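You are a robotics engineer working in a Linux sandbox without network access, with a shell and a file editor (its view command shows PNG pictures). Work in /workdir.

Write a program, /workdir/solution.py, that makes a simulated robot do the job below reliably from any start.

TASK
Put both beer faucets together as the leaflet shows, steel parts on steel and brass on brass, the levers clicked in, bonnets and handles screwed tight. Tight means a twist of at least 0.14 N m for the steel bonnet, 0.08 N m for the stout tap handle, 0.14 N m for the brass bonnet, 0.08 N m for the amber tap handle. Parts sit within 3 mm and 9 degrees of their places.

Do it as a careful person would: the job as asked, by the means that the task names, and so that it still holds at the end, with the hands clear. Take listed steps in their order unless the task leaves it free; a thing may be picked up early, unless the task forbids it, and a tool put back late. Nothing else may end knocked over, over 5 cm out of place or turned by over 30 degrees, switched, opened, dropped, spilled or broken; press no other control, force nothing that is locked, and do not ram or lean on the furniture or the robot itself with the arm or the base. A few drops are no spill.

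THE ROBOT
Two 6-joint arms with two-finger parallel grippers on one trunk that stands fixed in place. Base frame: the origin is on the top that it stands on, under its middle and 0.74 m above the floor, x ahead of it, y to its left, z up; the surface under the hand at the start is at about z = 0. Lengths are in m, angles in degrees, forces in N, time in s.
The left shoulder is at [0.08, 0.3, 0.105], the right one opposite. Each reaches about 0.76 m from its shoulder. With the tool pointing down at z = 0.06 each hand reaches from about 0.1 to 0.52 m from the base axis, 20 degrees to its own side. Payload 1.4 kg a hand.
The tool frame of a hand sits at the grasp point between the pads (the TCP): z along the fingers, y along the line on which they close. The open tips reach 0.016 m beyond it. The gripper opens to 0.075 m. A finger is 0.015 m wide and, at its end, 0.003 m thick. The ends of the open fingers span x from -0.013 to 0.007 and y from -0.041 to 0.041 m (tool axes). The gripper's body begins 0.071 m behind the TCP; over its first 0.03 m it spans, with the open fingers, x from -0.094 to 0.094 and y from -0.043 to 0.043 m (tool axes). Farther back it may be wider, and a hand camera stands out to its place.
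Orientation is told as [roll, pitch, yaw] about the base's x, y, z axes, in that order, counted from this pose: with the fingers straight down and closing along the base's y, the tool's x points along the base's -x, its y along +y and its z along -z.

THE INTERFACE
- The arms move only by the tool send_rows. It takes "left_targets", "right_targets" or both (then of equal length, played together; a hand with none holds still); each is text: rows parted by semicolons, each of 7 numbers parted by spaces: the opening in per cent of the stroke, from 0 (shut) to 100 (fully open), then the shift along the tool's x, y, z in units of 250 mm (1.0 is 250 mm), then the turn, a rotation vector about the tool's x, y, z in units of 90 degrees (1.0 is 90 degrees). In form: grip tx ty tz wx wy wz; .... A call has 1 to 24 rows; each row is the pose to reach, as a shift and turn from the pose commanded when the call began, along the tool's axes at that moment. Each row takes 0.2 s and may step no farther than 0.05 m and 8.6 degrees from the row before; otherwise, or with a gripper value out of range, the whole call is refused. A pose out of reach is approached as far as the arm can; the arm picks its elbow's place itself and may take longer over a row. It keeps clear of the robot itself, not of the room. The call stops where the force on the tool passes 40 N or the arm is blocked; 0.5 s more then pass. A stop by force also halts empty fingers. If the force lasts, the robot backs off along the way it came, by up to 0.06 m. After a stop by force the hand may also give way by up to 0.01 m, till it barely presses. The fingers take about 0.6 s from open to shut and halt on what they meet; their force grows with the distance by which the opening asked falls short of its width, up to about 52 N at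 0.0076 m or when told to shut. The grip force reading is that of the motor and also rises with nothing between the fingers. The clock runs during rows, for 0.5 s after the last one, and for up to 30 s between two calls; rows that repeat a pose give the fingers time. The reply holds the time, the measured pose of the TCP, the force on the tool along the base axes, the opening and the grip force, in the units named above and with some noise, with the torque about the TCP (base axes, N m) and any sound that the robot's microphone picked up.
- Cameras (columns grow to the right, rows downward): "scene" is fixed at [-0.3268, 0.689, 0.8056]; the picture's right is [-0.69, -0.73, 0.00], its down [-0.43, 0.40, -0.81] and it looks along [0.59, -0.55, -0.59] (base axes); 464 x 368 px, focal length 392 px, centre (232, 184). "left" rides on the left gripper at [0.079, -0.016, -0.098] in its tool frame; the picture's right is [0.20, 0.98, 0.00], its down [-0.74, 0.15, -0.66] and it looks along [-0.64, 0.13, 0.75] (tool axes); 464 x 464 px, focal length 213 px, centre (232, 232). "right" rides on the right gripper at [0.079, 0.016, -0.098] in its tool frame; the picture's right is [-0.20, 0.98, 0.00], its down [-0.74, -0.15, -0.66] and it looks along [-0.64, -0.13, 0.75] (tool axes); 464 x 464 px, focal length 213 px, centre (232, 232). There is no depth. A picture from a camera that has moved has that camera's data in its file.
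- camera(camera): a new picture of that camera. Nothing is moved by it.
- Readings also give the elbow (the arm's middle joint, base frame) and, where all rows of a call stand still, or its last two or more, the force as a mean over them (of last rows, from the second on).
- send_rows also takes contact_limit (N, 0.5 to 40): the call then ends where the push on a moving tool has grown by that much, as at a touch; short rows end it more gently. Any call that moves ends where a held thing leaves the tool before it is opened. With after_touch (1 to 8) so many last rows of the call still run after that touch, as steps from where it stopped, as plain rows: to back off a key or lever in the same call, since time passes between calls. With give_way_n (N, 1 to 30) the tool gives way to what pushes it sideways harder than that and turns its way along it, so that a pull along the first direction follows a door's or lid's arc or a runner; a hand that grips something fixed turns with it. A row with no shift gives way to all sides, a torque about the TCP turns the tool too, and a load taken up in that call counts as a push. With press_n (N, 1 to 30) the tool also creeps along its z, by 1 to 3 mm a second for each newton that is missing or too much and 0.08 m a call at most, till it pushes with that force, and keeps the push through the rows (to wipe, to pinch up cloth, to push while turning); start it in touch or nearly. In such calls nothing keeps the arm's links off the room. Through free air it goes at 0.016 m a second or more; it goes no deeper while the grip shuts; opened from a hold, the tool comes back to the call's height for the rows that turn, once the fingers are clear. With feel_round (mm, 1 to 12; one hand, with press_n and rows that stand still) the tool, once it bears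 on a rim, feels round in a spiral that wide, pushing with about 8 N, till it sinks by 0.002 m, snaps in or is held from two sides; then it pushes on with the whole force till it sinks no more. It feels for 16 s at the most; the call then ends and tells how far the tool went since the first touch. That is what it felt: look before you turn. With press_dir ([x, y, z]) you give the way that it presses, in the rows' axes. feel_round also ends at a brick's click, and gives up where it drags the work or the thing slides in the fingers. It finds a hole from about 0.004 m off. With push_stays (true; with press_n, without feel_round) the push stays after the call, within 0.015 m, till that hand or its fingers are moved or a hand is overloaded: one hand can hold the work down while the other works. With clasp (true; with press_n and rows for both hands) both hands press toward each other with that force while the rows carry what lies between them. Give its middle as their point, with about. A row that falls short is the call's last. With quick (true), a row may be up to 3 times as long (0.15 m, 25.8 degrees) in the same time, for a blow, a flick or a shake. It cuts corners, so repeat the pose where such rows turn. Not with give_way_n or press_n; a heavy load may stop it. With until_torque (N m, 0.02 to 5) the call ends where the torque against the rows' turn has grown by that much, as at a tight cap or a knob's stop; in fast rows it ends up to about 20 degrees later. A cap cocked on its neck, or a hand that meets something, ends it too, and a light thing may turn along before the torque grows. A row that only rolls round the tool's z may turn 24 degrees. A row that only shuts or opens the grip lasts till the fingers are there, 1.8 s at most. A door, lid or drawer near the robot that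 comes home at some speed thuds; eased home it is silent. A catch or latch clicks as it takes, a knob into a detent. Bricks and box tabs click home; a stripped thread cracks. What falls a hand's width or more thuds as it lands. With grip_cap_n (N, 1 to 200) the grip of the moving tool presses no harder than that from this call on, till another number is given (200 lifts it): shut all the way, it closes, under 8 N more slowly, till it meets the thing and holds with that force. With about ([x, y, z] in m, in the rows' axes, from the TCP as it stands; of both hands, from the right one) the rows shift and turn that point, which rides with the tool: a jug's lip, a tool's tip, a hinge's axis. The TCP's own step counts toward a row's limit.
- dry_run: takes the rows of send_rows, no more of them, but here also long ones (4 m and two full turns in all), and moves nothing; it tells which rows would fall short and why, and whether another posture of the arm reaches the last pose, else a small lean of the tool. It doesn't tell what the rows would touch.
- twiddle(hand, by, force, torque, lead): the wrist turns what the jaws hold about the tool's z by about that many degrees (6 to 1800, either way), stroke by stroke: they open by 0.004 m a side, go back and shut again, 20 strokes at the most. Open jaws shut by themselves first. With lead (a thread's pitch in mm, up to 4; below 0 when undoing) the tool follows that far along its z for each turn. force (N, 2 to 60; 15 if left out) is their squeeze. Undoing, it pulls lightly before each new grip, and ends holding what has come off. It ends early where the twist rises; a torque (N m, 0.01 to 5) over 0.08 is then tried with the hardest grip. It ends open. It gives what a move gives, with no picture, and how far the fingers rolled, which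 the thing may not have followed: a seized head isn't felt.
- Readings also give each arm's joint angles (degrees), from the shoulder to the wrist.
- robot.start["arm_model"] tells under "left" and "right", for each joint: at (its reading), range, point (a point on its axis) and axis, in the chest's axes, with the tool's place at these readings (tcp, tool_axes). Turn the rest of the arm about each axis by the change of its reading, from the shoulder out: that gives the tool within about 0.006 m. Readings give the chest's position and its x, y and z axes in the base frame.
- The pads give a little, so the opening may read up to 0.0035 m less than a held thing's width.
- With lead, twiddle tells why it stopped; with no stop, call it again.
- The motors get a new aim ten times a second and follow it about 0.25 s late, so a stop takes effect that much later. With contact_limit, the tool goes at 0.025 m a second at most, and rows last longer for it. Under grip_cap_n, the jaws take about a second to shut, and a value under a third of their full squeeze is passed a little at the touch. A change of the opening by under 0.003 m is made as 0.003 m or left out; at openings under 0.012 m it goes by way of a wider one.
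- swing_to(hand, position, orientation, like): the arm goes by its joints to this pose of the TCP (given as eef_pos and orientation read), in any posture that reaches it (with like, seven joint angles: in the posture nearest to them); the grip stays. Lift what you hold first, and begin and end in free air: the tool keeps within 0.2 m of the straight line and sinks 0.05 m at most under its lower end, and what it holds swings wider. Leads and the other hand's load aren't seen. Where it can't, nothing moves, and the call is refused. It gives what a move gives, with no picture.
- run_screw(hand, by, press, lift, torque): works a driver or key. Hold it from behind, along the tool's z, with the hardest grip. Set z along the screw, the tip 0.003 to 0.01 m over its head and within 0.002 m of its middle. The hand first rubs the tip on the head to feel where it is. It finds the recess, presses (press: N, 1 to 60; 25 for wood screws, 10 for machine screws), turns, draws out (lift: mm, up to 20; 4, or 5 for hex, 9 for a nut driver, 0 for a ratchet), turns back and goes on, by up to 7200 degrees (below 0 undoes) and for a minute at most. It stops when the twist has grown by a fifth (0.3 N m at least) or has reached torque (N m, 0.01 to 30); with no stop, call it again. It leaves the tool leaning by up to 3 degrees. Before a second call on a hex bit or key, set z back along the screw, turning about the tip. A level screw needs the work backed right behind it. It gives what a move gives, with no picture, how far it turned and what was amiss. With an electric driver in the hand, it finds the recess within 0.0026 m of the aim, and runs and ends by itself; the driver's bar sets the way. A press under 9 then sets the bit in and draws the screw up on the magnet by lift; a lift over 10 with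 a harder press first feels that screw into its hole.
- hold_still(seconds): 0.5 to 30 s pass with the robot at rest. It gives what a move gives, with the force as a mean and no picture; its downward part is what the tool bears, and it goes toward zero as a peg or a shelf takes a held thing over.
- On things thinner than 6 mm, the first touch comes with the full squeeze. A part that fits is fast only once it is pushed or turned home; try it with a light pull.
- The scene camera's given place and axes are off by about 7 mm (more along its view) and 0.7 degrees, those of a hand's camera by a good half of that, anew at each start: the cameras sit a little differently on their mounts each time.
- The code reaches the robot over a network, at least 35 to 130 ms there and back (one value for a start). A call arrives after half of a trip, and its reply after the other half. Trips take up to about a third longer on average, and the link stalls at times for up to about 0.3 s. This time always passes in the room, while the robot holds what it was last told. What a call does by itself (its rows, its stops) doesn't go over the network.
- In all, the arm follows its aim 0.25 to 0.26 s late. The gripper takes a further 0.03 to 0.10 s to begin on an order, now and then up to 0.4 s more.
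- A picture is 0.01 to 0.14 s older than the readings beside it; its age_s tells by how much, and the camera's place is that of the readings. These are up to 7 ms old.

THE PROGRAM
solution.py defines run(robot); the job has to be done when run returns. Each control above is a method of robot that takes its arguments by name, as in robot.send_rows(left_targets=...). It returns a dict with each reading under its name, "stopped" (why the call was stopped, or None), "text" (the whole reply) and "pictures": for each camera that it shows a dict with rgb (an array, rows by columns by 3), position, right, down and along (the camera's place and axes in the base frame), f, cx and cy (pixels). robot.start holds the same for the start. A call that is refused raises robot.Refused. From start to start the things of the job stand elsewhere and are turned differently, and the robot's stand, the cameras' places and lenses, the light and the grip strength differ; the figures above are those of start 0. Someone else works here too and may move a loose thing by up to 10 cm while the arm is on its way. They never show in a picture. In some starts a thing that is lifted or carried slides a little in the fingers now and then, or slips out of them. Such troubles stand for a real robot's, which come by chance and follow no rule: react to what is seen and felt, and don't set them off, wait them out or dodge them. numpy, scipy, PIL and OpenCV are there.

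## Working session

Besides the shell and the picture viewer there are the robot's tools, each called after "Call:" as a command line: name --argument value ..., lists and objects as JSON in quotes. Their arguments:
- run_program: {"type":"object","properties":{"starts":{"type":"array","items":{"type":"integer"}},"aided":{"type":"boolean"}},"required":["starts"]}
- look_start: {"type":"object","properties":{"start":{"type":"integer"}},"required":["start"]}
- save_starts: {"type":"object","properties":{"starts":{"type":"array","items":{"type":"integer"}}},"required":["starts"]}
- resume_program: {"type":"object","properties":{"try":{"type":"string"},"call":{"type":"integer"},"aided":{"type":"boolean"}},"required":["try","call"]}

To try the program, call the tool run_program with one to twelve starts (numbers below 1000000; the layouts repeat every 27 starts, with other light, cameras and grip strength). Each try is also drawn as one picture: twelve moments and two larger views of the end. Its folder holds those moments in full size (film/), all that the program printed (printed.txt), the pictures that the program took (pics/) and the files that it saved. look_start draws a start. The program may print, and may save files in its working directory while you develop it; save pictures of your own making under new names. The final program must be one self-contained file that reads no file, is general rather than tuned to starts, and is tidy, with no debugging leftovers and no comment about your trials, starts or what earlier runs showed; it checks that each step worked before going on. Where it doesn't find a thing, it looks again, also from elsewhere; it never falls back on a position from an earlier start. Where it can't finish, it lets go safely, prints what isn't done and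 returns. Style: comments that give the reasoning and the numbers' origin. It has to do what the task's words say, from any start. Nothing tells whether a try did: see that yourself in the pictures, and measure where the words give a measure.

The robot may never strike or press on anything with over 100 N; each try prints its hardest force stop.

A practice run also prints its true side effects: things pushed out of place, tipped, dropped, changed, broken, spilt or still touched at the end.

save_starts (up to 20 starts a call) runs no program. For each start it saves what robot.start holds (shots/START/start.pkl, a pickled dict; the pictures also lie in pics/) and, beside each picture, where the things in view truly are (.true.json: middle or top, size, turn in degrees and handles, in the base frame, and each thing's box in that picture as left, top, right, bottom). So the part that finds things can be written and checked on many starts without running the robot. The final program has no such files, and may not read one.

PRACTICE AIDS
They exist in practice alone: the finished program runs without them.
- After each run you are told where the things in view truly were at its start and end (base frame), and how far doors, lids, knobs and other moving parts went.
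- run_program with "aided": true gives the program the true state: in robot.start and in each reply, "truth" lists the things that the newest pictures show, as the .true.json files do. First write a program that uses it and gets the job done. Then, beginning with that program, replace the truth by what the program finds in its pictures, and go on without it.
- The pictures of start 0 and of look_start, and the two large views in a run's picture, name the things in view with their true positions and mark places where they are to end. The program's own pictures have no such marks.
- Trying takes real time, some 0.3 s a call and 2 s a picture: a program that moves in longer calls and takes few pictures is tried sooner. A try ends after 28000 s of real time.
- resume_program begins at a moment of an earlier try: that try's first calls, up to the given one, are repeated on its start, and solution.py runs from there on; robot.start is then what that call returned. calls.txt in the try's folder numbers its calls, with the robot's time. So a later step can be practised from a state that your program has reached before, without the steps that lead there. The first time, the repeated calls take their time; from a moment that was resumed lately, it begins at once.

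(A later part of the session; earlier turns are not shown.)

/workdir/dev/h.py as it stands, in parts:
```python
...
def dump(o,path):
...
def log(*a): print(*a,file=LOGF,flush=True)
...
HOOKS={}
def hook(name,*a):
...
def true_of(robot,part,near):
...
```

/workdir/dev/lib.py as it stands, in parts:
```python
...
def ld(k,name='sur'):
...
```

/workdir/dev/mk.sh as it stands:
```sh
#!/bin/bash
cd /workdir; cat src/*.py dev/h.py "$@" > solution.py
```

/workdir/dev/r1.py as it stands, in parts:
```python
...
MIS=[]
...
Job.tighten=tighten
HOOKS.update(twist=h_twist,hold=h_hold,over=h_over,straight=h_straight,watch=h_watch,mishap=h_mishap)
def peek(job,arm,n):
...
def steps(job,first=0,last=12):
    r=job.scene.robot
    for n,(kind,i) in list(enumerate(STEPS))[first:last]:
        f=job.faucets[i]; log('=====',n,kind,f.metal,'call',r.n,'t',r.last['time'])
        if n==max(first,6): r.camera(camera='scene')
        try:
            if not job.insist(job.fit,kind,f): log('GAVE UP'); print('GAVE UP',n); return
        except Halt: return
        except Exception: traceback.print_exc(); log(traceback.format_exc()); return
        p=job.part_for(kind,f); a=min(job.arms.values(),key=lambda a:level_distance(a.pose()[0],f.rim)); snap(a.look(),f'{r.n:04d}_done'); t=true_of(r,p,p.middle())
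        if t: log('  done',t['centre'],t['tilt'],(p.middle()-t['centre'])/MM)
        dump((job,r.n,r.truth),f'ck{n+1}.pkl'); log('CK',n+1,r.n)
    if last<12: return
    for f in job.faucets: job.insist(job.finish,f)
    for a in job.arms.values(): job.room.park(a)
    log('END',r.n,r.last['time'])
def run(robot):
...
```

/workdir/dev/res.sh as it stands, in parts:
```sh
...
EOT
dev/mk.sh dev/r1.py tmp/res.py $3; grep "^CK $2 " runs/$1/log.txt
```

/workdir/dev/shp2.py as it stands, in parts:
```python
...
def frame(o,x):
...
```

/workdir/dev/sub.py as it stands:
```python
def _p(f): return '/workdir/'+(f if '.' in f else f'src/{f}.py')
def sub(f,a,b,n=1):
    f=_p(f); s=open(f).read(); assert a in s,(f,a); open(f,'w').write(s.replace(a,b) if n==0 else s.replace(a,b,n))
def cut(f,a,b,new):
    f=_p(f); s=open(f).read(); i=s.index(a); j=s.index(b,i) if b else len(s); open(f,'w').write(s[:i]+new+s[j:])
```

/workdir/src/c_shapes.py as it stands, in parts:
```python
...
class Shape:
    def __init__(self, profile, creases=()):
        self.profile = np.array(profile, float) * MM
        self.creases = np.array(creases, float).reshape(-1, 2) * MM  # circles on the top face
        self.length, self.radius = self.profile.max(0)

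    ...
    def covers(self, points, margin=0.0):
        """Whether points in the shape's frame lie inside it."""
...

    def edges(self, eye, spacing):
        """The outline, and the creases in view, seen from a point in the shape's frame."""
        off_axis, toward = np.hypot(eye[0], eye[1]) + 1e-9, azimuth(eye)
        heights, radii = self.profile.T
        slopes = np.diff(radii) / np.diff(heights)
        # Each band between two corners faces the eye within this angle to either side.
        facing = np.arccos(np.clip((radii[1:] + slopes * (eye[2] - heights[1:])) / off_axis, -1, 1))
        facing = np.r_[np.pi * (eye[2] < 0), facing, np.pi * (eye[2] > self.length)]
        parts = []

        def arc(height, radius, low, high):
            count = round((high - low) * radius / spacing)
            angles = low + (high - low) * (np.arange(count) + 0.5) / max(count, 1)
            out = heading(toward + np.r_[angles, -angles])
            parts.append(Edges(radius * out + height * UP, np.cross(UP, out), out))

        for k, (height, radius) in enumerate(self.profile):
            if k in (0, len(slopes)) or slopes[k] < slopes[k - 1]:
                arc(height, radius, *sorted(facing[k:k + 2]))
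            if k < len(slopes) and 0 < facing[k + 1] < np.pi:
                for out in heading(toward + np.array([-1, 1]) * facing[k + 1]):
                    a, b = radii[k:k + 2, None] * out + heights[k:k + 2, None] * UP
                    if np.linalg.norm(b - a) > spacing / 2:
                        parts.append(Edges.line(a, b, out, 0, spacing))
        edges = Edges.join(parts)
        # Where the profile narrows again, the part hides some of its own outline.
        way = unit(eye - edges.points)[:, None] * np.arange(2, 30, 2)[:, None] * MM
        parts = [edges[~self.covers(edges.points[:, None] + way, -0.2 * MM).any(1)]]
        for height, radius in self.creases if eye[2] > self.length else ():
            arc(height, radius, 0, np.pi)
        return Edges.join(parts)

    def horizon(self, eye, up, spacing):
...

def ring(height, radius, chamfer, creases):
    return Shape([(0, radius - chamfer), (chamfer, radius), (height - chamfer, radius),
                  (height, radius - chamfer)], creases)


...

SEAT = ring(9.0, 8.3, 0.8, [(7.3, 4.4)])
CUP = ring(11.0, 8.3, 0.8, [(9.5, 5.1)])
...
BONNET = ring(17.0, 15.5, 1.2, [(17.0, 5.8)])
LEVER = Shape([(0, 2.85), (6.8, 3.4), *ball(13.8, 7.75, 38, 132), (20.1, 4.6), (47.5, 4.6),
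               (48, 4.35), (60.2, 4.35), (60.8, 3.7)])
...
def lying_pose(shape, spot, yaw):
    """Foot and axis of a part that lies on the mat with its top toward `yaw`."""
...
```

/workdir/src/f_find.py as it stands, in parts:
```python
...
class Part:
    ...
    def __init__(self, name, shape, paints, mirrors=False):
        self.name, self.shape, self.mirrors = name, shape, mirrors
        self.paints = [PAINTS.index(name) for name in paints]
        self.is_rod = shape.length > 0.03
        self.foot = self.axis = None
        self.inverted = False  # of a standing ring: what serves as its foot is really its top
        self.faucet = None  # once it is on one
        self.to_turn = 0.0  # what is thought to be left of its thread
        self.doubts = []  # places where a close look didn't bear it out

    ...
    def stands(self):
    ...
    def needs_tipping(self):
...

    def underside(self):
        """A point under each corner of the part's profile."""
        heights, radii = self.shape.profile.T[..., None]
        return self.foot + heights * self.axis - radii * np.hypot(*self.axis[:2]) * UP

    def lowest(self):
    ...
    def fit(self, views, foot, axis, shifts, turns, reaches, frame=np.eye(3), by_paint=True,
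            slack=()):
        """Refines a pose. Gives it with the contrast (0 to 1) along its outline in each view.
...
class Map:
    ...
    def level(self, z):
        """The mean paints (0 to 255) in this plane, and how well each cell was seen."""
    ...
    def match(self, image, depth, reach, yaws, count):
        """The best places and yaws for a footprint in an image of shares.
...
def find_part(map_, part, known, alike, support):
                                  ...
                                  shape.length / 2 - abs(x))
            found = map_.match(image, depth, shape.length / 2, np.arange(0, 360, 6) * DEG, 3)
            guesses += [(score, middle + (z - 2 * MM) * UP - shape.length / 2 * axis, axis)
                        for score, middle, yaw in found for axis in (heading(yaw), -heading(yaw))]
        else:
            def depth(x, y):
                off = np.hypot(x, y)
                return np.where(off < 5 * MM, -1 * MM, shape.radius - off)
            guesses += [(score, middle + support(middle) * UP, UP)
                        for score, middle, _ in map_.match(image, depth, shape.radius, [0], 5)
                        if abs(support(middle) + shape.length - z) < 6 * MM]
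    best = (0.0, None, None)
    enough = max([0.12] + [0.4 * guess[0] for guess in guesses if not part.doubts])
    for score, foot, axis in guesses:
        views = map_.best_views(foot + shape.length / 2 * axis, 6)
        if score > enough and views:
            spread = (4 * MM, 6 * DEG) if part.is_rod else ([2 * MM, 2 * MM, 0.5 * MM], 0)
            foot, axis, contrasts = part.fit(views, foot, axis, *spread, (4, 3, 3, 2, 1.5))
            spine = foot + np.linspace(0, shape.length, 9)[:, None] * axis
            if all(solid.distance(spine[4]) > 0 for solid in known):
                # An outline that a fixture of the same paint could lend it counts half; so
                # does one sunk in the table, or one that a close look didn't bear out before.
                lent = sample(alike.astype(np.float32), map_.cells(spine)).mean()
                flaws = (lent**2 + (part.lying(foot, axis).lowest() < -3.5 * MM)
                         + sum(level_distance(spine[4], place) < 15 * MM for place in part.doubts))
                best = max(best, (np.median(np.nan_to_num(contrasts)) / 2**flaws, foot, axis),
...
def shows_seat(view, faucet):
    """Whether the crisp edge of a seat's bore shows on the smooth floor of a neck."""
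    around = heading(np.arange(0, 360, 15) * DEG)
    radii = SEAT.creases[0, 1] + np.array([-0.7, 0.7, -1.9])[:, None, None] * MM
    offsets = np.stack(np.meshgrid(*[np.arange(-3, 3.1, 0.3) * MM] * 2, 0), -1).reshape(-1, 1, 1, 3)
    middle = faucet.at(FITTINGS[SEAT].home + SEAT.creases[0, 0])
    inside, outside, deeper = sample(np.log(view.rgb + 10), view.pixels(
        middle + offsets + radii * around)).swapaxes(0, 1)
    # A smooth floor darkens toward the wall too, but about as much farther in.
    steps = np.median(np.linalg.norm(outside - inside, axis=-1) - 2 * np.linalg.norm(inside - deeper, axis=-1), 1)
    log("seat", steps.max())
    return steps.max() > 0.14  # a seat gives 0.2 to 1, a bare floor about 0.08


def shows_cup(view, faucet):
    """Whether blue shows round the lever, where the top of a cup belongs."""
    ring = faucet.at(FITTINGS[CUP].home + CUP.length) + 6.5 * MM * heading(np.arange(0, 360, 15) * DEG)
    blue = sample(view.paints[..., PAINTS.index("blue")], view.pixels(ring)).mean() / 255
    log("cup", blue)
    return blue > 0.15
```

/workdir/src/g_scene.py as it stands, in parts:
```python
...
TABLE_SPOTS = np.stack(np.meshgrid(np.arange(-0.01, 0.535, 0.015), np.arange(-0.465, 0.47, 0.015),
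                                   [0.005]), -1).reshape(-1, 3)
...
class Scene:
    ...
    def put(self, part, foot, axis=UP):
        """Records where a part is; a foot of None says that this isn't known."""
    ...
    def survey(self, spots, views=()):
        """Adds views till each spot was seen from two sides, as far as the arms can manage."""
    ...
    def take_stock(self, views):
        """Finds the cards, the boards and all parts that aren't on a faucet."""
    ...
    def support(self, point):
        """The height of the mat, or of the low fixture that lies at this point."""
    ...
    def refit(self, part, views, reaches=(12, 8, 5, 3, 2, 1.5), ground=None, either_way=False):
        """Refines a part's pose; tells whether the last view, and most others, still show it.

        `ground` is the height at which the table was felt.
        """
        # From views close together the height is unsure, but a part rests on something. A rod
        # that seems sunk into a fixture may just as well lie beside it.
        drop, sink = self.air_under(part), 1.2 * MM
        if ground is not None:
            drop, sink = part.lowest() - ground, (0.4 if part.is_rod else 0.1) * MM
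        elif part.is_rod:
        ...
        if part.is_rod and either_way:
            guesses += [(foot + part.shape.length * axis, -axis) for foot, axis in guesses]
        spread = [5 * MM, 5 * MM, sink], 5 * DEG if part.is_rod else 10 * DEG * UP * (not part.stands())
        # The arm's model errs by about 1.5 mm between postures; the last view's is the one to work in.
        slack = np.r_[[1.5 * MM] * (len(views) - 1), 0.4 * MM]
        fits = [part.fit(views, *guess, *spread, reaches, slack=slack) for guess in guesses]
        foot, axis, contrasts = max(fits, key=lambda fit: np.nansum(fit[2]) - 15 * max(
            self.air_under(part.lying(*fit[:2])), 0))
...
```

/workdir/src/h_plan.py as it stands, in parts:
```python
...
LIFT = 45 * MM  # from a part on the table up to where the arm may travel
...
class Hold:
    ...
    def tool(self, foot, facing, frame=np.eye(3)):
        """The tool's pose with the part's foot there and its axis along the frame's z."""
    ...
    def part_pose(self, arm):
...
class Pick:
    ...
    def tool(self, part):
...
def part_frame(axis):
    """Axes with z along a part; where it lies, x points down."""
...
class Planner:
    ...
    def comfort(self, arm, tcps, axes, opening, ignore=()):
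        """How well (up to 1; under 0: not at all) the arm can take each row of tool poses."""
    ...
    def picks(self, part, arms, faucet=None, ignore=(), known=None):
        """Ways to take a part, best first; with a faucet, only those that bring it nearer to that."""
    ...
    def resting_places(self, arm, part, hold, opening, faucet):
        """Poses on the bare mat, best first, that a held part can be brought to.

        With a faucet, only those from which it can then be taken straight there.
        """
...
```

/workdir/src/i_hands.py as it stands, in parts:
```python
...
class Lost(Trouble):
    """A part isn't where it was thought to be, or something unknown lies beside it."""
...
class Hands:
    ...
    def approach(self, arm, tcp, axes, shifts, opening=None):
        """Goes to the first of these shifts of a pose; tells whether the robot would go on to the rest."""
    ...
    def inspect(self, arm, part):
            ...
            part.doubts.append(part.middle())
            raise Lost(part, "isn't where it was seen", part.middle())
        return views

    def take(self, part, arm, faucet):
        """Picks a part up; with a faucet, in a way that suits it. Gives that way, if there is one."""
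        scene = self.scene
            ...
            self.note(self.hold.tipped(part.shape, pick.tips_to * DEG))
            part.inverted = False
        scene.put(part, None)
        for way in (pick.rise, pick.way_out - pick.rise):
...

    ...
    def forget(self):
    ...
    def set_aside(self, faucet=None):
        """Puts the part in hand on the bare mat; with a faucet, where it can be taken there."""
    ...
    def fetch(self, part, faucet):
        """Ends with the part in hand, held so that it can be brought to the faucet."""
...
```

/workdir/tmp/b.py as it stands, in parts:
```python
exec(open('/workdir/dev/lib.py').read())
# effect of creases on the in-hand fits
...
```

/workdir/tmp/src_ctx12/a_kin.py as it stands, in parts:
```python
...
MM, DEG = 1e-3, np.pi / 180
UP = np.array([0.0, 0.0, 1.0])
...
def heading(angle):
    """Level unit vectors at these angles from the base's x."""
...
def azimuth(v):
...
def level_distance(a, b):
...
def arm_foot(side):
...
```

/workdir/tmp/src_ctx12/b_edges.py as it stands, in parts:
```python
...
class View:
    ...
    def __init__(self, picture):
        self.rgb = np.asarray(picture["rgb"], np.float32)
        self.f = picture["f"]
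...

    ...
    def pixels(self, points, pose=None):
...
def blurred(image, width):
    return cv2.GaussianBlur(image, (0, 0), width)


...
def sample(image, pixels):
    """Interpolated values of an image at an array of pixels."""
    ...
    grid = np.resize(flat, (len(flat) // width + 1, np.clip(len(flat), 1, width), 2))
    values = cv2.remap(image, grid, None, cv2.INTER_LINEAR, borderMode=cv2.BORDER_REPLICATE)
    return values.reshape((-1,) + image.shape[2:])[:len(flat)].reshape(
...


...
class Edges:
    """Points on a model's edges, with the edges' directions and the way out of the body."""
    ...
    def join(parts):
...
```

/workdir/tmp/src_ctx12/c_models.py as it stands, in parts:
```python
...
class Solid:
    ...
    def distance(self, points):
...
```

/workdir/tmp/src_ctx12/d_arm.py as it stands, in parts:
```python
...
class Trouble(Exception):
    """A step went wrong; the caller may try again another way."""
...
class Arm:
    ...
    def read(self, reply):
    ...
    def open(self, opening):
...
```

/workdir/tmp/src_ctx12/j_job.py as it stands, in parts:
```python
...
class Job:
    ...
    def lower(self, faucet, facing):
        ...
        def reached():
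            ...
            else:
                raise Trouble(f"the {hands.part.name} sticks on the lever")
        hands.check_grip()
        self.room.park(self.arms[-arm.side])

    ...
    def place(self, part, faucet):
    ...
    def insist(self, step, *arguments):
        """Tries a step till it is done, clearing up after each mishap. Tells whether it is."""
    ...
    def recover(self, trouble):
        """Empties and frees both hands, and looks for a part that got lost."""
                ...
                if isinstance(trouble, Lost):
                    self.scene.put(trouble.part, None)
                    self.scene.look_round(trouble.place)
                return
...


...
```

```bash
cd /workdir && python3 tmp/a.py | tail -8; cat > tmp/e.py <<'EOF'
exec(open('dev/sub.py').read())
sub('c_shapes','''    def __init__(self, profile, creases=()):
        self.profile = np.array(profile, float) * MM
        self.creases = np.array(creases, float).reshape(-1, 2) * MM  # circles on the top face
''','''    def __init__(self, profile):
        self.profile = np.array(profile, float) * MM
''')
sub('c_shapes','"""The outline, and the creases in view, seen from a point in the shape\'s frame."""','"""The outline as seen from a point in the shape\'s frame."""')
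sub('c_shapes','''        parts = []

        def arc(height, radius, low, high):
            count = round((high - low) * radius / spacing)
            angles = low + (high - low) * (np.arange(count) + 0.5) / max(count, 1)
            out = heading(toward + np.r_[angles, -angles])
            parts.append(Edges(radius * out + height * UP, np.cross(UP, out), out))

        for k, (height, radius) in enumerate(self.profile):
            if k in (0, len(slopes)) or slopes[k] < slopes[k - 1]:
                arc(height, radius, *sorted(facing[k:k + 2]))
''','''        parts = []
        for k, (height, radius) in enumerate(self.profile):
            if k in (0, len(slopes)) or slopes[k] < slopes[k - 1]:
                low, high = sorted(facing[k:k + 2])
                count = round((high - low) * radius / spacing)
                angles = low + (high - low) * (np.arange(count) + 0.5) / max(count, 1)
                out = heading(toward + np.r_[angles, -angles])
                parts.append(Edges(radius * out + height * UP, np.cross(UP, out), out))
''')
sub('c_shapes','''        parts = [edges[~self.covers(edges.points[:, None] + way, -0.2 * MM).any(1)]]
        for height, radius in self.creases if eye[2] > self.length else ():
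            arc(height, radius, 0, np.pi)
        return Edges.join(parts)
''','''        return edges[~self.covers(edges.points[:, None] + way, -0.2 * MM).any(1)]
''')
sub('c_shapes','''def ring(height, radius, chamfer, creases):
    return Shape([(0, radius - chamfer), (chamfer, radius), (height - chamfer, radius),
                  (height, radius - chamfer)], creases)''','''def ring(height, radius, chamfer):
    return Shape([(0, radius - chamfer), (chamfer, radius), (height - chamfer, radius),
                  (height, radius - chamfer)])''')
cut('c_shapes','SEAT = ring','LEVER = Shape','''# Seat, cup and collar are alike at both ends; a bonnet has a plate on top.
SEAT, CUP, COLLAR = ring(9.0, 8.3, 0.8), ring(11.0, 8.3, 0.8), ring(14.0, 8.5, 0.8)
BONNET = ring(17.0, 15.5, 1.2)
''')
open('src/c_shapes.py','a').write('''

def ring_poses(shape, spot, tumbled):
    """Foot and axis of a ring that stands on this spot; of one that may have tumbled, lying too."""
    lying = [lying_pose(shape, spot, yaw) for yaw in np.arange(0, 180 * tumbled, 30) * DEG]
    return [(spot, UP)] + [(foot + spot[2] * UP, axis) for foot, axis in lying]
''')
sub('f_find','''    radii = SEAT.creases[0, 1] + np.array([-0.7, 0.7, -1.9])[:, None, None] * MM
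''','''    radii = (4.4 + np.array([-0.7, 0.7, -1.9]))[:, None, None] * MM  # the bore's, 7.3 mm up
''')
sub('f_find','SEAT.creases[0, 0])','7.3 * MM)')
sub('f_find','''def shows_cup(view, faucet):''','''def shows_thread(views, bonnet):
    """Whether a standing bonnet has its wide bore up, and not the plate with its small hole."""
    around, edges = heading(np.arange(0, 360, 10) * DEG), []
    for low, high in ((4, 8), (9, 13.6)):  # the hole's radius is 5.8 mm, the bore's about 12
        points = bonnet.foot + BONNET.length * UP + np.arange(low, high, 0.5)[:, None, None] * MM * around
        logs = np.hstack([np.log(sample(view.rgb, view.pixels(points)) + 25) for view in views])
        edges.append(np.median(np.linalg.norm(logs[3:] - logs[:-3], axis=-1).max(0)))
    log("thread", edges)
    return edges[1] > edges[0]


def shows_cup(view, faucet):''')
sub('f_find','''        self.inverted = False''','''        self.tumbled = False  # of a ring: it may rest any way up
        self.inverted = False''')
sub('f_find','''            guesses += [(score, middle + support(middle) * UP, UP)
                        for score, middle, _ in map_.match(image, depth, shape.radius, [0], 5)
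                        if abs(support(middle) + shape.length - z) < 6 * MM]''','''            guesses += [(score, *pose) for score, middle, _ in map_.match(image, depth, shape.radius, [0], 5)
                        if abs(support(middle) + shape.length - z) < 6 * MM
                        for pose in ring_poses(shape, middle + support(middle) * UP, part.tumbled)]''')
sub('f_find','''            spread = (4 * MM, 6 * DEG) if part.is_rod else ([2 * MM, 2 * MM, 0.5 * MM], 0)
            foot, axis, contrasts = part.fit(views, foot, axis, *spread, (4, 3, 3, 2, 1.5))''','''            shifts = 4 * MM if part.is_rod else [2 * MM, 2 * MM, 0.5 * MM]
            foot, axis, contrasts = part.fit(views, foot, axis, shifts, part.turns(axis), (4, 3, 3, 2, 1.5))''')
sub('f_find','''    def underside(self):''','''    def turns(self, axis):
        """The spread of a guess at the axis: a rod may slope, a ring stands or lies level."""
        return 5.5 * DEG if self.is_rod else 15 * DEG * UP * (axis[2] < 0.7)

    def underside(self):''')
sub('g_scene','''        spread = [5 * MM, 5 * MM, sink], 5 * DEG if part.is_rod else 10 * DEG * UP * (not part.stands())
''','''        elif part.tumbled and either_way:
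            guesses = ring_poses(part.shape, part.middle() * [1, 1, 0] + (part.lowest() - drop) * UP, True)
''')
sub('g_scene','''        fits = [part.fit(views, *guess, *spread, reaches, slack=slack) for guess in guesses]
''','''        fits = [part.fit(views, foot, axis, [5 * MM, 5 * MM, sink], part.turns(axis), reaches, slack=slack)
                for foot, axis in guesses]
''')
sub('i_hands','''            raise Lost(part, "isn't where it was seen", part.middle())
''','''            raise Lost(part, "isn't where it was seen", part.middle())
        hook("inspect", self, part, views)
        if views and part.tumbled and part.stands():
            part.inverted, part.tumbled = part.shape is BONNET and shows_thread(views, part), False
''')
sub('i_hands','''            part.inverted = False
''','''            part.inverted, part.tumbled = False, True
''')
sub('j_job','''                    self.scene.put(trouble.part, None)
''','''                    trouble.part.inverted, trouble.part.tumbled = False, not trouble.part.is_rod
                    self.scene.put(trouble.part, None)
''')
sub('j_job','''            else:
                raise Trouble(f"the {hands.part.name} sticks on the lever")''','''            else:
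                # On its head, a bonnet stops 5 mm short.
                hands.part.inverted = hands.part.shape is BONNET and reached() < 5 * MM
                raise Trouble(f"the {hands.part.name} sticks on the lever")''')
cut('h_plan','        With a faucet, only those from which it can then',None,'''        With a faucet, those come first from which it can then be taken on toward there.
        """
        spots, known, lies = TABLE_SPOTS[::7], {}, part.is_rod or abs(hold.lean) > 50 * DEG
        free = self.room.distance(spots, [part.name], 0.1) - part.is_rod * part.shape.length / 2
        away = level_distance(spots, arm_foot(arm.side))
        merit = (np.minimum(free, 0.06) - 0.3 * abs(away - 0.24)
                 - 0.05 * level_distance(spots, arm.pose()[0]))
        usable = (free > 0.025) & (spots[:, 0] > 0.08) & (abs(spots[:, 1]) < 0.42)
        turns = np.array(sorted(range(-150, 181, 30), key=abs)) * DEG
        others = []
        for spot in spots[usable][np.argsort(-merit[usable])][:60]:
            for yaw in azimuth(spot - arm_foot(arm.side)) + turns:
                ghost = part.lying(*(lying_pose(part.shape, spot, yaw) if lies else (spot * [1, 1, 0], UP)))
                spin = np.pi * (hold.lean < 0) if lies else yaw
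                tcp, axes = hold.tool(ghost.foot, spin, part_frame(ghost.axis))
                if self.comfort(arm, tcp + np.array([[[0], [LIFT]]]) * UP, np.array([[axes] * 2]),
                                opening, [part.name])[0] > 0.25:
                    arms = [arm] if ghost.needs_tipping() else self.scene.arms.values()
                    onward = [pick.merit for pick in self.picks(ghost, arms, faucet, known=known)] if faucet else [1]
                    if max(onward, default=0) > 0.4:
                        yield ghost.foot, ghost.axis, spin
                    else:
                        others.append((max(onward, default=-9), ghost.foot, ghost.axis, spin))
        yield from (place[1:] for place in sorted(others, key=lambda place: -place[0]))
''')
# pictures stay in bytes
sub('b_edges','np.asarray(picture["rgb"], np.float32)','np.asarray(picture["rgb"], np.uint8)')
sub('b_edges','cv2.GaussianBlur(image, (0, 0), width)','cv2.GaussianBlur(np.float32(image), (0, 0), width)')
sub('b_edges','cv2.remap(image, grid,','cv2.remap(np.float32(image), grid,')
EOF
python3 tmp/e.py; grep -n "\.rgb\|sample(" src/*.py | cut -c1-190; python3 -c "
import numpy as np; a=np.zeros((3,3),np.float32); print(np.float32(a) is a, np.__version__)"
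```

```text
False brass bonnet 0.49 0.19 ratio 0.40 064_start11/0660_hold.pkl
False brass bonnet 0.66 0.28 ratio 0.43 069_start38/0678_hold.pkl
False brass bonnet 0.52 0.24 ratio 0.47 069_start38/0707_hold.pkl
False brass bonnet 0.32 0.23 ratio 0.72 073_start32/ring_brass_bonnet_up.pkl
True steel bonnet 0.19 0.57 ratio 2.94 073_start32/ring_steel_bonnet_down.pkl
True steel bonnet 0.31 0.93 ratio 3.01 073_start32/ring_steel_bonnet_down.pkl
True brass bonnet 0.23 0.95 ratio 4.14 072_start32/0937_hold.pkl
True brass bonnet 0.25 1.12 ratio 4.48 072_start32/0880_hold.pkl
src/b_edges.py:11:        self.rgb = np.asarray(picture["rgb"], np.uint8)
src/b_edges.py:18:        self.blocked = np.zeros(self.rgb.shape[:2], np.uint8)
src/b_edges.py:23:        other.rgb = image
src/b_edges.py:41:        mask = np.zeros(self.rgb.shape[:2], np.uint8)
src/b_edges.py:54:        size = np.array(self.rgb.shape[1::-1])
src/b_edges.py:68:def sample(image, pixels):
src/b_edges.py:89:    profile = sum(sample(image, line + k * tangents[:, None]) for k in (-1, 0, 1)) / 3
src/b_edges.py:173:            gap, height = find_edges(view.rgb, pixels, normals, reach, edges.polarity[seen])
src/c_models.py:52:    mask = np.zeros(view.rgb.shape[:2], np.uint8)
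src/e_calib.py:40:            grey = view.rgb.mean(-1)
src/e_calib.py:41:            step = sample(grey, pixels + 2 * normals) - sample(grey, pixels - 2 * normals)
src/e_calib.py:60:    grey = blurred(view.rgb.mean(-1), 1)
src/e_calib.py:65:            bright, dark = (sample(grey, view.pixels(
src/f_find.py:18:    logs = np.log(blurred(view.rgb, 0.5) + 8)
src/f_find.py:22:    colours = sample(np.dstack([light, tint]), pixels[on_table & view.shows(pixels)])
src/f_find.py:54:    light = np.log(view.rgb.mean(-1) + 25)
src/f_find.py:121:        return Edges(edges.points, edges.tangents, edges.outward, 0 if view.rgb.ndim == 3 else -1)
src/f_find.py:182:    step = sample(view.rgb, pixels - 1.2 * normals) - sample(view.rgb, pixels + 1.8 * normals)
src/f_find.py:183:    step = np.tanh(np.linalg.norm(step, axis=-1) / 50) if view.rgb.ndim == 3 else step / 100
src/f_find.py:388:                lent = sample(alike.astype(np.float32), map_.cells(spine)).mean()
src/f_find.py:402:    inside, outside, deeper = sample(np.log(view.rgb + 10), view.pixels(
src/f_find.py:415:        logs = np.hstack([np.log(sample(view.rgb, view.pixels(points)) + 25) for view in views])
src/f_find.py:424:    blue = sample(view.paints[..., PAINTS.index("blue")], view.pixels(ring)).mean() / 255
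True 2.3.5
```

```bash
cd /workdir && cat > tmp/e.py <<'EOF'
exec(open('dev/sub.py').read())
sub('f_find','np.log(view.rgb + 10)','np.log(view.rgb + 10.0)')
sub('f_find','    return edges[1] > edges[0]\n','    return edges[1] > 1.5 * edges[0]  # plates give a ratio under 0.8, bores one of 3 and more\n')
sub('f_find','sample(alike.astype(np.float32), ','sample(alike, ')
sub('dev/r1.py',"HOOKS.update(","""def h_inspect(h,p,V):
    if p.tumbled:
        r=h.scene.robot; t=true_of(r,p,p.middle()); log('  INSPECT',p.name,'stands' if p.stands() else 'lies',p.axis,t and ((p.middle()-t['centre'])/MM,t['tilt'],t['yaw']))
        if t: dump((V,p,t,None),f'ring_{p.name.replace(" ","_")}{r.n}_{"up" if t["tilt"]<45 else "side" if t["tilt"]<135 else "down"}.pkl')
HOOKS.update(inspect=h_inspect,""")
sub('dev/r1.py',"    log('END',r.n,r.last['time'])","    import resource; log('END',r.n,r.last['time'],'MB',resource.getrusage(0).ru_maxrss//1024)")
EOF
python3 tmp/e.py
cat > dev/x21.py <<'EOF'
RINGS=('brass bonnet','first seat','steel collar','steel bonnet','first cup','brass collar')
def dropall(job,names):
    h=job.hands; r=job.scene.robot
    for name in names:
        p=[q for q in job.scene.parts if q.name==name][0]; f=job.faucets[int(p.foot[1]<0)]; log('##### drop',name,r.n)
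        try:
            p.inverted=True; P=job.planner.picks(p,job.arms.values(),f)
            if not P or not h.take(p,P[0].arm,f): p.inverted=False; log('skipped'); continue
            arm=h.arm
            for foot,axis,spin in job.planner.resting_places(arm,p,h.hold,h.width+13*MM,None):
                tcp,axes=h.hold.tool(foot,spin,part_frame(axis))
                if h.approach(arm,tcp,axes,(LIFT*UP,0*UP)): break
            arm.open(h.width+20*MM); place=h.hold.part_pose(arm)[0]; h.forget(); log('dropped at',place/MM); job.recover(Lost(p,'was dropped',place))
        except Exception as e:
            log('MISHAP',repr(e),traceback.format_exc()); job.recover(e)
        def again():
            if p.foot is None: job.scene.take_stock(job.scene.survey(TABLE_SPOTS))
            h.fetch(p,f); t=true_of(r,p,h.hold.part_pose(h.arm)[0]); log('FETCHED',p.name,t and t['tilt'],r.n); h.set_aside(f)
        MIS.clear()
        try: job.insist(again)
        except Halt: log('HALT'); job.recover(None)
    import resource; log('MB',resource.getrusage(0).ru_maxrss//1024)
    dump((job,r.n,r.truth),'ck0.pkl'); log('CK',0,r.n)
def steps(job,first=0): dropall(job,RINGS)
EOF
dev/mk.sh dev/r1.py dev/x21.py; cat > tmp/a.py <<'EOF'
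exec(open('/workdir/dev/lib.py').read())
import resource
for k in (0,1,2,3,5,6,8,9,10,11,12,13):
    try:
        job=ld(k); sc=job.scene
    except Exception as e: print(k,repr(e)); continue
    print(k,[a for a in vars(job)],[a for a in vars(sc)]); break
EOF
python3 tmp/a.py; ls dev
```

```text
0 AttributeError("'Job' object has no attribute 'scene'")
1 AttributeError("'Job' object has no attribute 'scene'")
2 AttributeError("'Job' object has no attribute 'scene'")
3 AttributeError("'Job' object has no attribute 'scene'")
5 AttributeError("'Job' object has no attribute 'scene'")
6 AttributeError("'Job' object has no attribute 'scene'")
8 AttributeError("'Job' object has no attribute 'scene'")
9 AttributeError("'Job' object has no attribute 'scene'")
10 AttributeError("'Job' object has no attribute 'scene'")
11 AttributeError("'Job' object has no attribute 'scene'")
12 AttributeError("'Job' object has no attribute 'scene'")
13 AttributeError("'Job' object has no attribute 'scene'")
an1.py
an10.py
an11.py
an12.py
an13.py
an14.py
an15.py
an16.py
an17.py
an18.py
an19.py
an2.py
an20.py
an21.py
an22.py
an23.py
an24.py
an25.py
an3.py
an4.py
an5.py
an6.py
an7.py
an8.py
an9.py
base0.py
crop.py
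dry.py
dry2.py
errfit.py
g1.py
gfit.py
h.py
kba.py
kba2.py
kin.py
kp.py
lib.py
mk.sh
mm.py
mont.py
ortho.py
plot.py
r1.py
reach.py
res.sh
sba.py
sfit.py
sfit2.py
sfm.py
shp.py
shp2.py
st.py
sub.py
t1.py
t2.py
t3.py
t4.py
t_cal.py
t_sur.py
why.py
x0.py
x1.py
x10.py
x18.py
x2.py
x20.py
x21.py
x3.py
x4.py
x5.py
x6.py
x7.py
x8.py
x9.py
```

Call:
run_program --starts '[27,28,35]' --aided true

```text
start 27: the program ran to its end; ended at 5217 s after 3298 calls; force stops 0; side effects: none; picture: runs/074_start27/film.png
truly, at the start (base frame, m): lever seat middle [0.099, -0.003, 0.005], turned -157.0 degrees; bearing cup middle [0.45, 0.145, 0.006], turned -171.0 degrees; lever seat middle [0.326, -0.376, 0.005], turned -149.0 degrees; brass collar middle [0.434, -0.065, 0.007], turned 50.0 degrees; steel lever middle [0.339, -0.099, 0.009], turned -74.0 degrees; stout tap handle middle [0.168, 0.202, 0.012], turned -19.0 degrees; brass lever middle [0.295, 0.218, 0.007], turned -65.0 degrees; brass bonnet middle [0.394, 0.18, 0.009], turned -73.0 degrees; amber tap handle middle [0.402, -0.305, 0.011], turned -30.0 degrees; drying board middle [0.36, 0.305, 0.014], turned -90.0 degrees; drying board middle [0.338, -0.228, 0.014], turned -76.0 degrees; faucet parts card middle [0.581, -0.264, 0.142], turned -99.0 degrees; leaflet middle [0.597, 0.41, 0.133], turned -77.0 degrees
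truly, at the end (base frame, m): lever seat middle [0.099, -0.003, 0.005], turned -157.0 degrees; steel collar middle [0.121, -0.059, 0.007], turned -95.0 degrees; lever seat middle [0.303, -0.36, 0.005], turned 94.0 degrees; bearing cup middle [0.218, -0.126, 0.006], turned -71.0 degrees; brass collar middle [0.209, -0.204, 0.007], turned 131.0 degrees; steel lever middle [0.339, -0.099, 0.009], turned -74.0 degrees; steel bonnet middle [0.256, -0.281, 0.009], turned -28.0 degrees; stout tap handle middle [0.168, 0.202, 0.012], turned -19.0 degrees; brass lever middle [0.295, 0.218, 0.007], turned -65.0 degrees; brass bonnet middle [0.269, 0.392, 0.009], turned -134.0 degrees; amber tap handle middle [0.402, -0.305, 0.011], turned -30.0 degrees; drying board middle [0.338, -0.228, 0.014], turned -76.0 degrees; drying board middle [0.36, 0.305, 0.014], turned -90.0 degrees; leaflet middle [0.597, 0.41, 0.133], turned -77.0 degrees; faucet parts card middle [0.581, -0.264, 0.142], turned -99.0 degrees
Mishap: the steel bonnet can't be taken in a way that suits its faucet.
Mishap: the steel bonnet can't be taken in a way that suits its faucet.
Mishap: the steel bonnet can't be taken in a way that suits its faucet.
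Mishap: the steel bonnet can't be taken in a way that suits its faucet.
Mishap: the steel bonnet isn't where it was seen.
Mishap: the steel bonnet can't be taken in a way that suits its faucet.
Mishap: the steel bonnet can't be taken in a way that suits its faucet.

start 28: the program ran to its end; ended at 3867 s after 2753 calls; force stops 0; side effects: none; picture: runs/074_start28/film.png
truly, at the start (base frame, m): lever seat middle [0.424, 0.169, 0.005], turned 100.0 degrees; steel collar middle [0.44, 0.054, 0.007], turned 103.0 degrees; lever seat middle [0.482, -0.186, 0.005], turned 127.0 degrees; bearing cup middle [0.5, -0.296, 0.006], turned 45.0 degrees; steel bonnet middle [0.133, -0.151, 0.009], turned 83.0 degrees; stout tap handle middle [0.147, 0.002, 0.013], turned 138.0 degrees; brass lever middle [0.217, 0.132, 0.007], turned 0.0 degrees; brass bonnet middle [0.28, 0.133, 0.009], turned 102.0 degrees; amber tap handle middle [0.332, -0.225, 0.011], turned -107.0 degrees; drying board middle [0.36, -0.305, 0.014], turned -90.0 degrees; drying board middle [0.36, 0.205, 0.014], turned -90.0 degrees; leaflet middle [0.597, 0.315, 0.133], turned -78.0 degrees; faucet parts card middle [0.614, -0.28, 0.142], turned -89.0 degrees
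truly, at the end (base frame, m): bearing cup middle [0.209, 0.212, 0.006], turned 80.0 degrees; steel collar middle [0.099, 0.057, 0.007], turned 83.0 degrees; lever seat middle [0.262, -0.396, 0.005], turned -145.0 degrees; brass collar middle [0.186, -0.407, 0.007], turned -5.0 degrees; steel bonnet middle [0.112, -0.109, 0.009], turned 160.0 degrees; stout tap handle middle [0.147, 0.002, 0.013], turned 138.0 degrees; brass lever middle [0.218, 0.147, 0.007], turned 84.0 degrees; brass bonnet middle [0.29, 0.327, 0.016], turned -142.0 degrees; amber tap handle middle [0.332, -0.225, 0.011], turned -107.0 degrees; drying board middle [0.36, -0.305, 0.014], turned -90.0 degrees; drying board middle [0.36, 0.205, 0.014], turned -90.0 degrees; leaflet middle [0.597, 0.315, 0.133], turned -78.0 degrees; faucet parts card middle [0.614, -0.28, 0.142], turned -89.0 degrees
Mishap: the brass bonnet was moved.
Mishap: the brass bonnet can't be taken in a way that suits its faucet.
Mishap: the brass bonnet can't be taken in a way that suits its faucet.
Mishap: the brass bonnet can't be taken in a way that suits its faucet.
Mishap: the brass bonnet can't be taken in a way that suits its faucet.
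Mishap: the brass bonnet can't be taken in a way that suits its faucet.
Mishap: the steel bonnet can't be taken in a way that suits its faucet.

start 35: the program ran to its end; ended at 2273 s after 1626 calls; force stops 0; side effects: none; picture: runs/074_start35/film.png
truly, at the start (base frame, m): lever seat middle [0.292, 0.314, 0.005], turned -156.0 degrees; bearing cup middle [0.103, 0.197, 0.006], turned -94.0 degrees; steel collar middle [0.176, 0.211, 0.007], turned 157.0 degrees; brass collar middle [0.509, -0.049, 0.007], turned 114.0 degrees; steel lever middle [0.437, -0.275, 0.011], turned 0.0 degrees; steel bonnet middle [0.278, -0.294, 0.009], turned 100.0 degrees; stout tap handle middle [0.412, 0.092, 0.011], turned -106.0 degrees; brass lever middle [0.275, 0.201, 0.007], turned 129.0 degrees; brass bonnet middle [0.106, 0.017, 0.009], turned 169.0 degrees; amber tap handle middle [0.335, -0.399, 0.011], turned -91.0 degrees; drying board middle [0.386, -0.284, 0.014], turned -90.0 degrees; drying board middle [0.367, 0.208, 0.014], turned -89.0 degrees; faucet parts card middle [0.565, -0.253, 0.142], turned -88.0 degrees; leaflet middle [0.604, 0.331, 0.133], turned -75.0 degrees
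truly, at the end (base frame, m): bearing cup middle [0.103, 0.197, 0.006], turned -94.0 degrees; steel collar middle [0.098, 0.061, 0.007], turned 18.0 degrees; lever seat middle [0.125, -0.102, 0.005], turned 24.0 degrees; brass collar middle [0.1, -0.046, 0.007], turned 180.0 degrees; steel lever middle [0.437, -0.275, 0.011], turned 0.0 degrees; stout tap handle middle [0.412, 0.092, 0.011], turned -106.0 degrees; brass lever middle [0.275, 0.201, 0.007], turned 129.0 degrees; brass bonnet middle [0.186, -0.404, 0.015], turned 176.0 degrees; amber tap handle middle [0.335, -0.399, 0.011], turned -91.0 degrees; drying board middle [0.367, 0.208, 0.014], turned -89.0 degrees; leaflet middle [0.604, 0.331, 0.133], turned -75.0 degrees; drying board middle [0.386, -0.284, 0.014], turned -90.0 degrees
Mishap: the brass bonnet isn't where it was seen.
Mishap: the brass bonnet isn't where it was seen.
Mishap: the brass bonnet can't be taken in a way that suits its faucet.
Mishap: the steel bonnet has something in the way beside it.
```

```bash
cd /workdir; for k in 27 28 35; do echo "== $k"; grep -E "^(#####|dropped|find|  INSPECT|FETCHED|MISHAP|HALT|MB|skipped|thread)" runs/074_start$k/log.txt | sed -n '/#####/,$p' | cut -c1-150 | sed 's/array//' | awk '/#####/{n=0} n++<9 || /^(FETCHED|HALT|MB)/'; done
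```

```text
== 27
##### drop brass bonnet 190
dropped at [266.41 390.59  59.19]
find brass bonnet 0.77 [218.39 397.77   1.17] [0. 0. 1.]
  INSPECT brass bonnet stands [-0.  0.  1.] (([ 6.32, -0.93,  0.71]), 180, -46.0)
thread [np.float32(0.2736872), np.float32(0.87331593)]
  INSPECT brass bonnet lies [-0.86  0.51 -0.  ] (([ 5.97,  0.17, -0.21]), 90, 59.0)
  INSPECT brass bonnet stands [-0.  0.  1.] (([ 5.59, -1.83,  0.63]), 180, -176.0)
thread [np.float32(0.14403757), np.float32(1.0018467)]
  INSPECT brass bonnet lies [ 0.14  0.99 -0.  ] (([ 7.29, -2.69, -2.26]), 90, -8.0)
FETCHED brass bonnet 1 374
##### drop first seat 383
dropped at [ 301.92 -364.32   53.  ]
find first seat 0.85 [ 299.79 -364.7     2.5 ] [0. 0. 1.]
  INSPECT first seat stands [-0.  0.  1.] (([ 0.18, -0.22,  1.21]), 0, 94.0)
FETCHED first seat 0 452
##### drop steel collar 461
dropped at [ 117.59 -106.46   53.31]
find steel collar 0.81 [ 176.98 -116.67    0.22] [-0. -0.  1.]
  INSPECT steel collar stands [-0. -0.  1.] (([ 2.06, -1.02, -0.49]), 0, -132.0)
FETCHED steel collar 0 535
##### drop steel bonnet 544
dropped at [ 238.43 -221.29   61.36]
find steel bonnet 0.77 [ 189.2  -178.58    1.43] [ 0. -0.  1.]
  INSPECT steel bonnet stands [-0.  0.  1.] (([ 2.73, -0.81, -0.2 ]), 180, -54.0)
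thread [np.float32(0.33710515), np.float32(0.8361465)]
  INSPECT steel bonnet lies [-0.86  0.51  0.  ] (([ 3.46, -2.12,  1.08]), 90, 61.0)
  INSPECT steel bonnet stands [0. 0. 1.] (([ 0.83, -0.98,  0.04]), 180, 108.0)
thread [np.float32(0.25711334), np.float32(1.3785224)]
  INSPECT steel bonnet lies [-0.57  0.82 -0.  ] (([ 1.5 , -1.13,  0.67]), 90, 35.0)
FETCHED steel bonnet 0 3087
##### drop first cup 3096
dropped at [243.51 305.37  53.33]
find first cup 0.76 [238.54 316.31   0.56] [-0.  0.  1.]
  INSPECT first cup stands [ 0. -0.  1.] (([ 3.67,  0.41, -0.78]), 180, 66.0)
FETCHED first cup 180 3164
##### drop brass collar 3173
dropped at [ 143.06 -120.37   53.72]
find brass collar 0.78 [ 199.11 -198.45    9.83] [-0.56  0.83 -0.  ]
  INSPECT brass collar lies [-0.6  0.8  0. ] (([ 2.5, -1.5, -0.4]), 90, -144.0)
  INSPECT brass collar stands [-0. -0.  1.] (([ 0.68, -0.21,  0.57]), 0, 131.0)
FETCHED brass collar 0 3289
MB 558
== 28
##### drop brass bonnet 191
dropped at [105.54  65.88  60.18]
find brass bonnet 0.64 [143.99  97.73  -0.45] [0. 0. 1.]
  INSPECT brass bonnet stands [-0. -0.  1.] (([-4.17,  1.96,  0.75]), 180, 80.0)
thread [np.float32(0.23011868), np.float32(1.0966382)]
  INSPECT brass bonnet lies [-0.62  0.79  0.  ] (([-3.59,  4.45, -0.24]), 90, -142.0)
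  INSPECT brass bonnet stands [-0. -0.  1.] (([-3.74,  1.97, -0.76]), 180, 123.0)
thread [np.float32(0.34823284), np.float32(1.3272631)]
  INSPECT brass bonnet lies [-0.61  0.79 -0.  ] (([-4.75,  4.04,  0.8 ]), 90, -142.0)
HALT
##### drop first seat 1939
dropped at [ 260.24 -384.87   53.22]
find first seat 0.88 [ 254.79 -349.73    1.58] [-0.  0.  1.]
  INSPECT first seat stands [-0.  0.  1.] (([-2.53,  4.54,  0.44]), 180, -150.0)
FETCHED first seat 180 2002
##### drop steel collar 2011
dropped at [103.14  62.78  55.6 ]
find steel collar 0.91 [185.49 128.35  -0.55] [-0.  0.  1.]
  INSPECT steel collar stands [-0.  0.  1.] (([-3.11,  2.71, -0.04]), 180, 29.0)
FETCHED steel collar 179 2083
##### drop steel bonnet 2092
dropped at [ 101.72 -110.89   62.23]
find steel bonnet 0.81 [  88.7  -124.95    1.09] [-0.  0.  1.]
  INSPECT steel bonnet stands [-0. -0.  1.] (([-4.66,  1.79,  1.8 ]), 180, 101.0)
thread [np.float32(0.4653669), np.float32(1.0463696)]
  INSPECT steel bonnet lies [-0.62  0.78 -0.  ] (([-2.71,  3.25, -0.58]), 90, -141.0)
  INSPECT steel bonnet stands [ 0. -0.  1.] (([-2.05,  2.78,  1.55]), 180, -123.0)
thread [np.float32(0.52090865), np.float32(1.0566087)]
  INSPECT steel bonnet lies [-0.63  0.78 -0.  ] (([-1.92,  4.13,  0.33]), 90, -141.0)
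FETCHED steel bonnet 1 2497
##### drop first cup 2506
dropped at [ 274.92 -351.69   52.64]
find first cup 0.82 [ 274.86 -303.3     9.09] [ 0.93  0.36 -0.  ]
  INSPECT first cup lies [ 0.95  0.33 -0.  ] (([-3.03,  2.45,  1.38]), 90, -73.0)
  INSPECT first cup lies [ 0.95  0.3  -0.  ] (([-1.92,  2.86,  1.27]), 90, -73.0)
  INSPECT first cup lies [-0.54  0.84  0.  ] (([-1.91,  3.13,  0.77]), 90, -147.0)
  INSPECT first cup stands [-0. -0.  1.] (([-2.95,  4.41,  0.76]), 0, -115.0)
FETCHED first cup 0 2669
##### drop brass collar 2678
dropped at [ 271.8  -338.24   57.18]
find brass collar 0.71 [ 200.44 -276.14    2.51] [ 0. -0.  1.]
  INSPECT brass collar stands [-0. -0.  1.] (([-2.28,  4.3 ,  0.45]), 0, 125.0)
FETCHED brass collar 1 2744
MB 560
== 35
##### drop brass bonnet 187
dropped at [ 186.52 -395.11   59.12]
find brass bonnet 0.57 [ 196.01 -346.96    1.85] [-0.  0.  1.]
  INSPECT brass bonnet stands [-0. -0.  1.] (([-1.48, -0.31,  1.69]), 180, 173.0)
thread [np.float32(0.53874624), np.float32(1.3391094)]
  INSPECT brass bonnet lies [-0.1   0.99 -0.  ] (([-1.73,  2.25,  0.82]), 90, -174.0)
  INSPECT brass bonnet stands [-0. -0.  1.] (([-2.78,  0.17,  1.52]), 180, -172.0)
thread [np.float32(0.2586916), np.float32(1.1826944)]
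  INSPECT brass bonnet lies [-0.08  1.   -0.  ] (([-1.92,  2.42,  0.31]), 90, 4.0)
FETCHED brass bonnet 90 1036
##### drop first seat 1045
dropped at [289.41 334.2   54.44]
find first seat 0.81 [289.23 333.38   8.57] [-0.59  0.81 -0.  ]
  INSPECT first seat lies [-0.57  0.82 -0.  ] (([-6.15, -0.03,  1.6 ]), 90, 37.0)
  INSPECT first seat stands [-0. -0.  1.] (([-6.88,  1.3 , -0.22]), 0, -173.0)
FETCHED first seat 0 1139
##### drop steel collar 1148
dropped at [98.61 66.34 53.99]
find steel collar 0.74 [147.94 172.85   7.13] [-0.93  0.36 -0.  ]
  INSPECT steel collar lies [-0.97  0.25 -0.  ] (([-4.73,  2.32, -0.93]), 90, 158.0)
  INSPECT steel collar lies [0.39 0.92 0.  ] (([-3.74, -0.8 , -0.26]), 90, 158.0)
  INSPECT steel collar lies [-0.94  0.35 -0.  ] (([-3.28,  0.4 , -0.19]), 90, -112.0)
  INSPECT steel collar stands [0. 0. 1.] (([-4.77,  1.6 ,  1.3 ]), 180, 24.0)
FETCHED steel collar 180 1295
##### drop steel bonnet 1304
dropped at [ 242.63 -320.94   58.74]
find steel bonnet 0.87 [ 230.01 -285.98    0.66] [0. 0. 1.]
  INSPECT steel bonnet stands [0. 0. 1.] (([-1.92,  1.66,  1.57]), 180, 167.0)
thread [np.float32(0.36603922), np.float32(0.8363575)]
MISHAP 1370 the steel bonnet has something in the way beside it | reach_down < take < fetch < again 
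find steel bonnet 0.89 [ 229.72 -286.76   -0.28] [0. 0. 1.]
  INSPECT steel bonnet stands [ 0. -0.  1.] (([-3.2 ,  1.89,  1.18]), 180, 167.0)
thread [np.float32(0.24270853), np.float32(0.6878681)]
FETCHED steel bonnet 1 1469
##### drop first cup 1478
dropped at [ 269.83 -237.69   54.06]
find first cup 0.83 [ 239.05 -232.48    0.79] [ 0. -0.  1.]
  INSPECT first cup stands [0. 0. 1.] (([-2.98,  1.08,  0.01]), 180, 41.0)
FETCHED first cup 179 1543
##### drop brass collar 1552
dropped at [ 200.6  -263.09   52.78]
find brass collar 0.66 [ 183.79 -338.37    1.77] [-0.  0.  1.]
  INSPECT brass collar stands [-0. -0.  1.] (([-2.31, -0.11, -0.99]), 0, 44.0)
FETCHED brass collar 1 1617
MB 562
```

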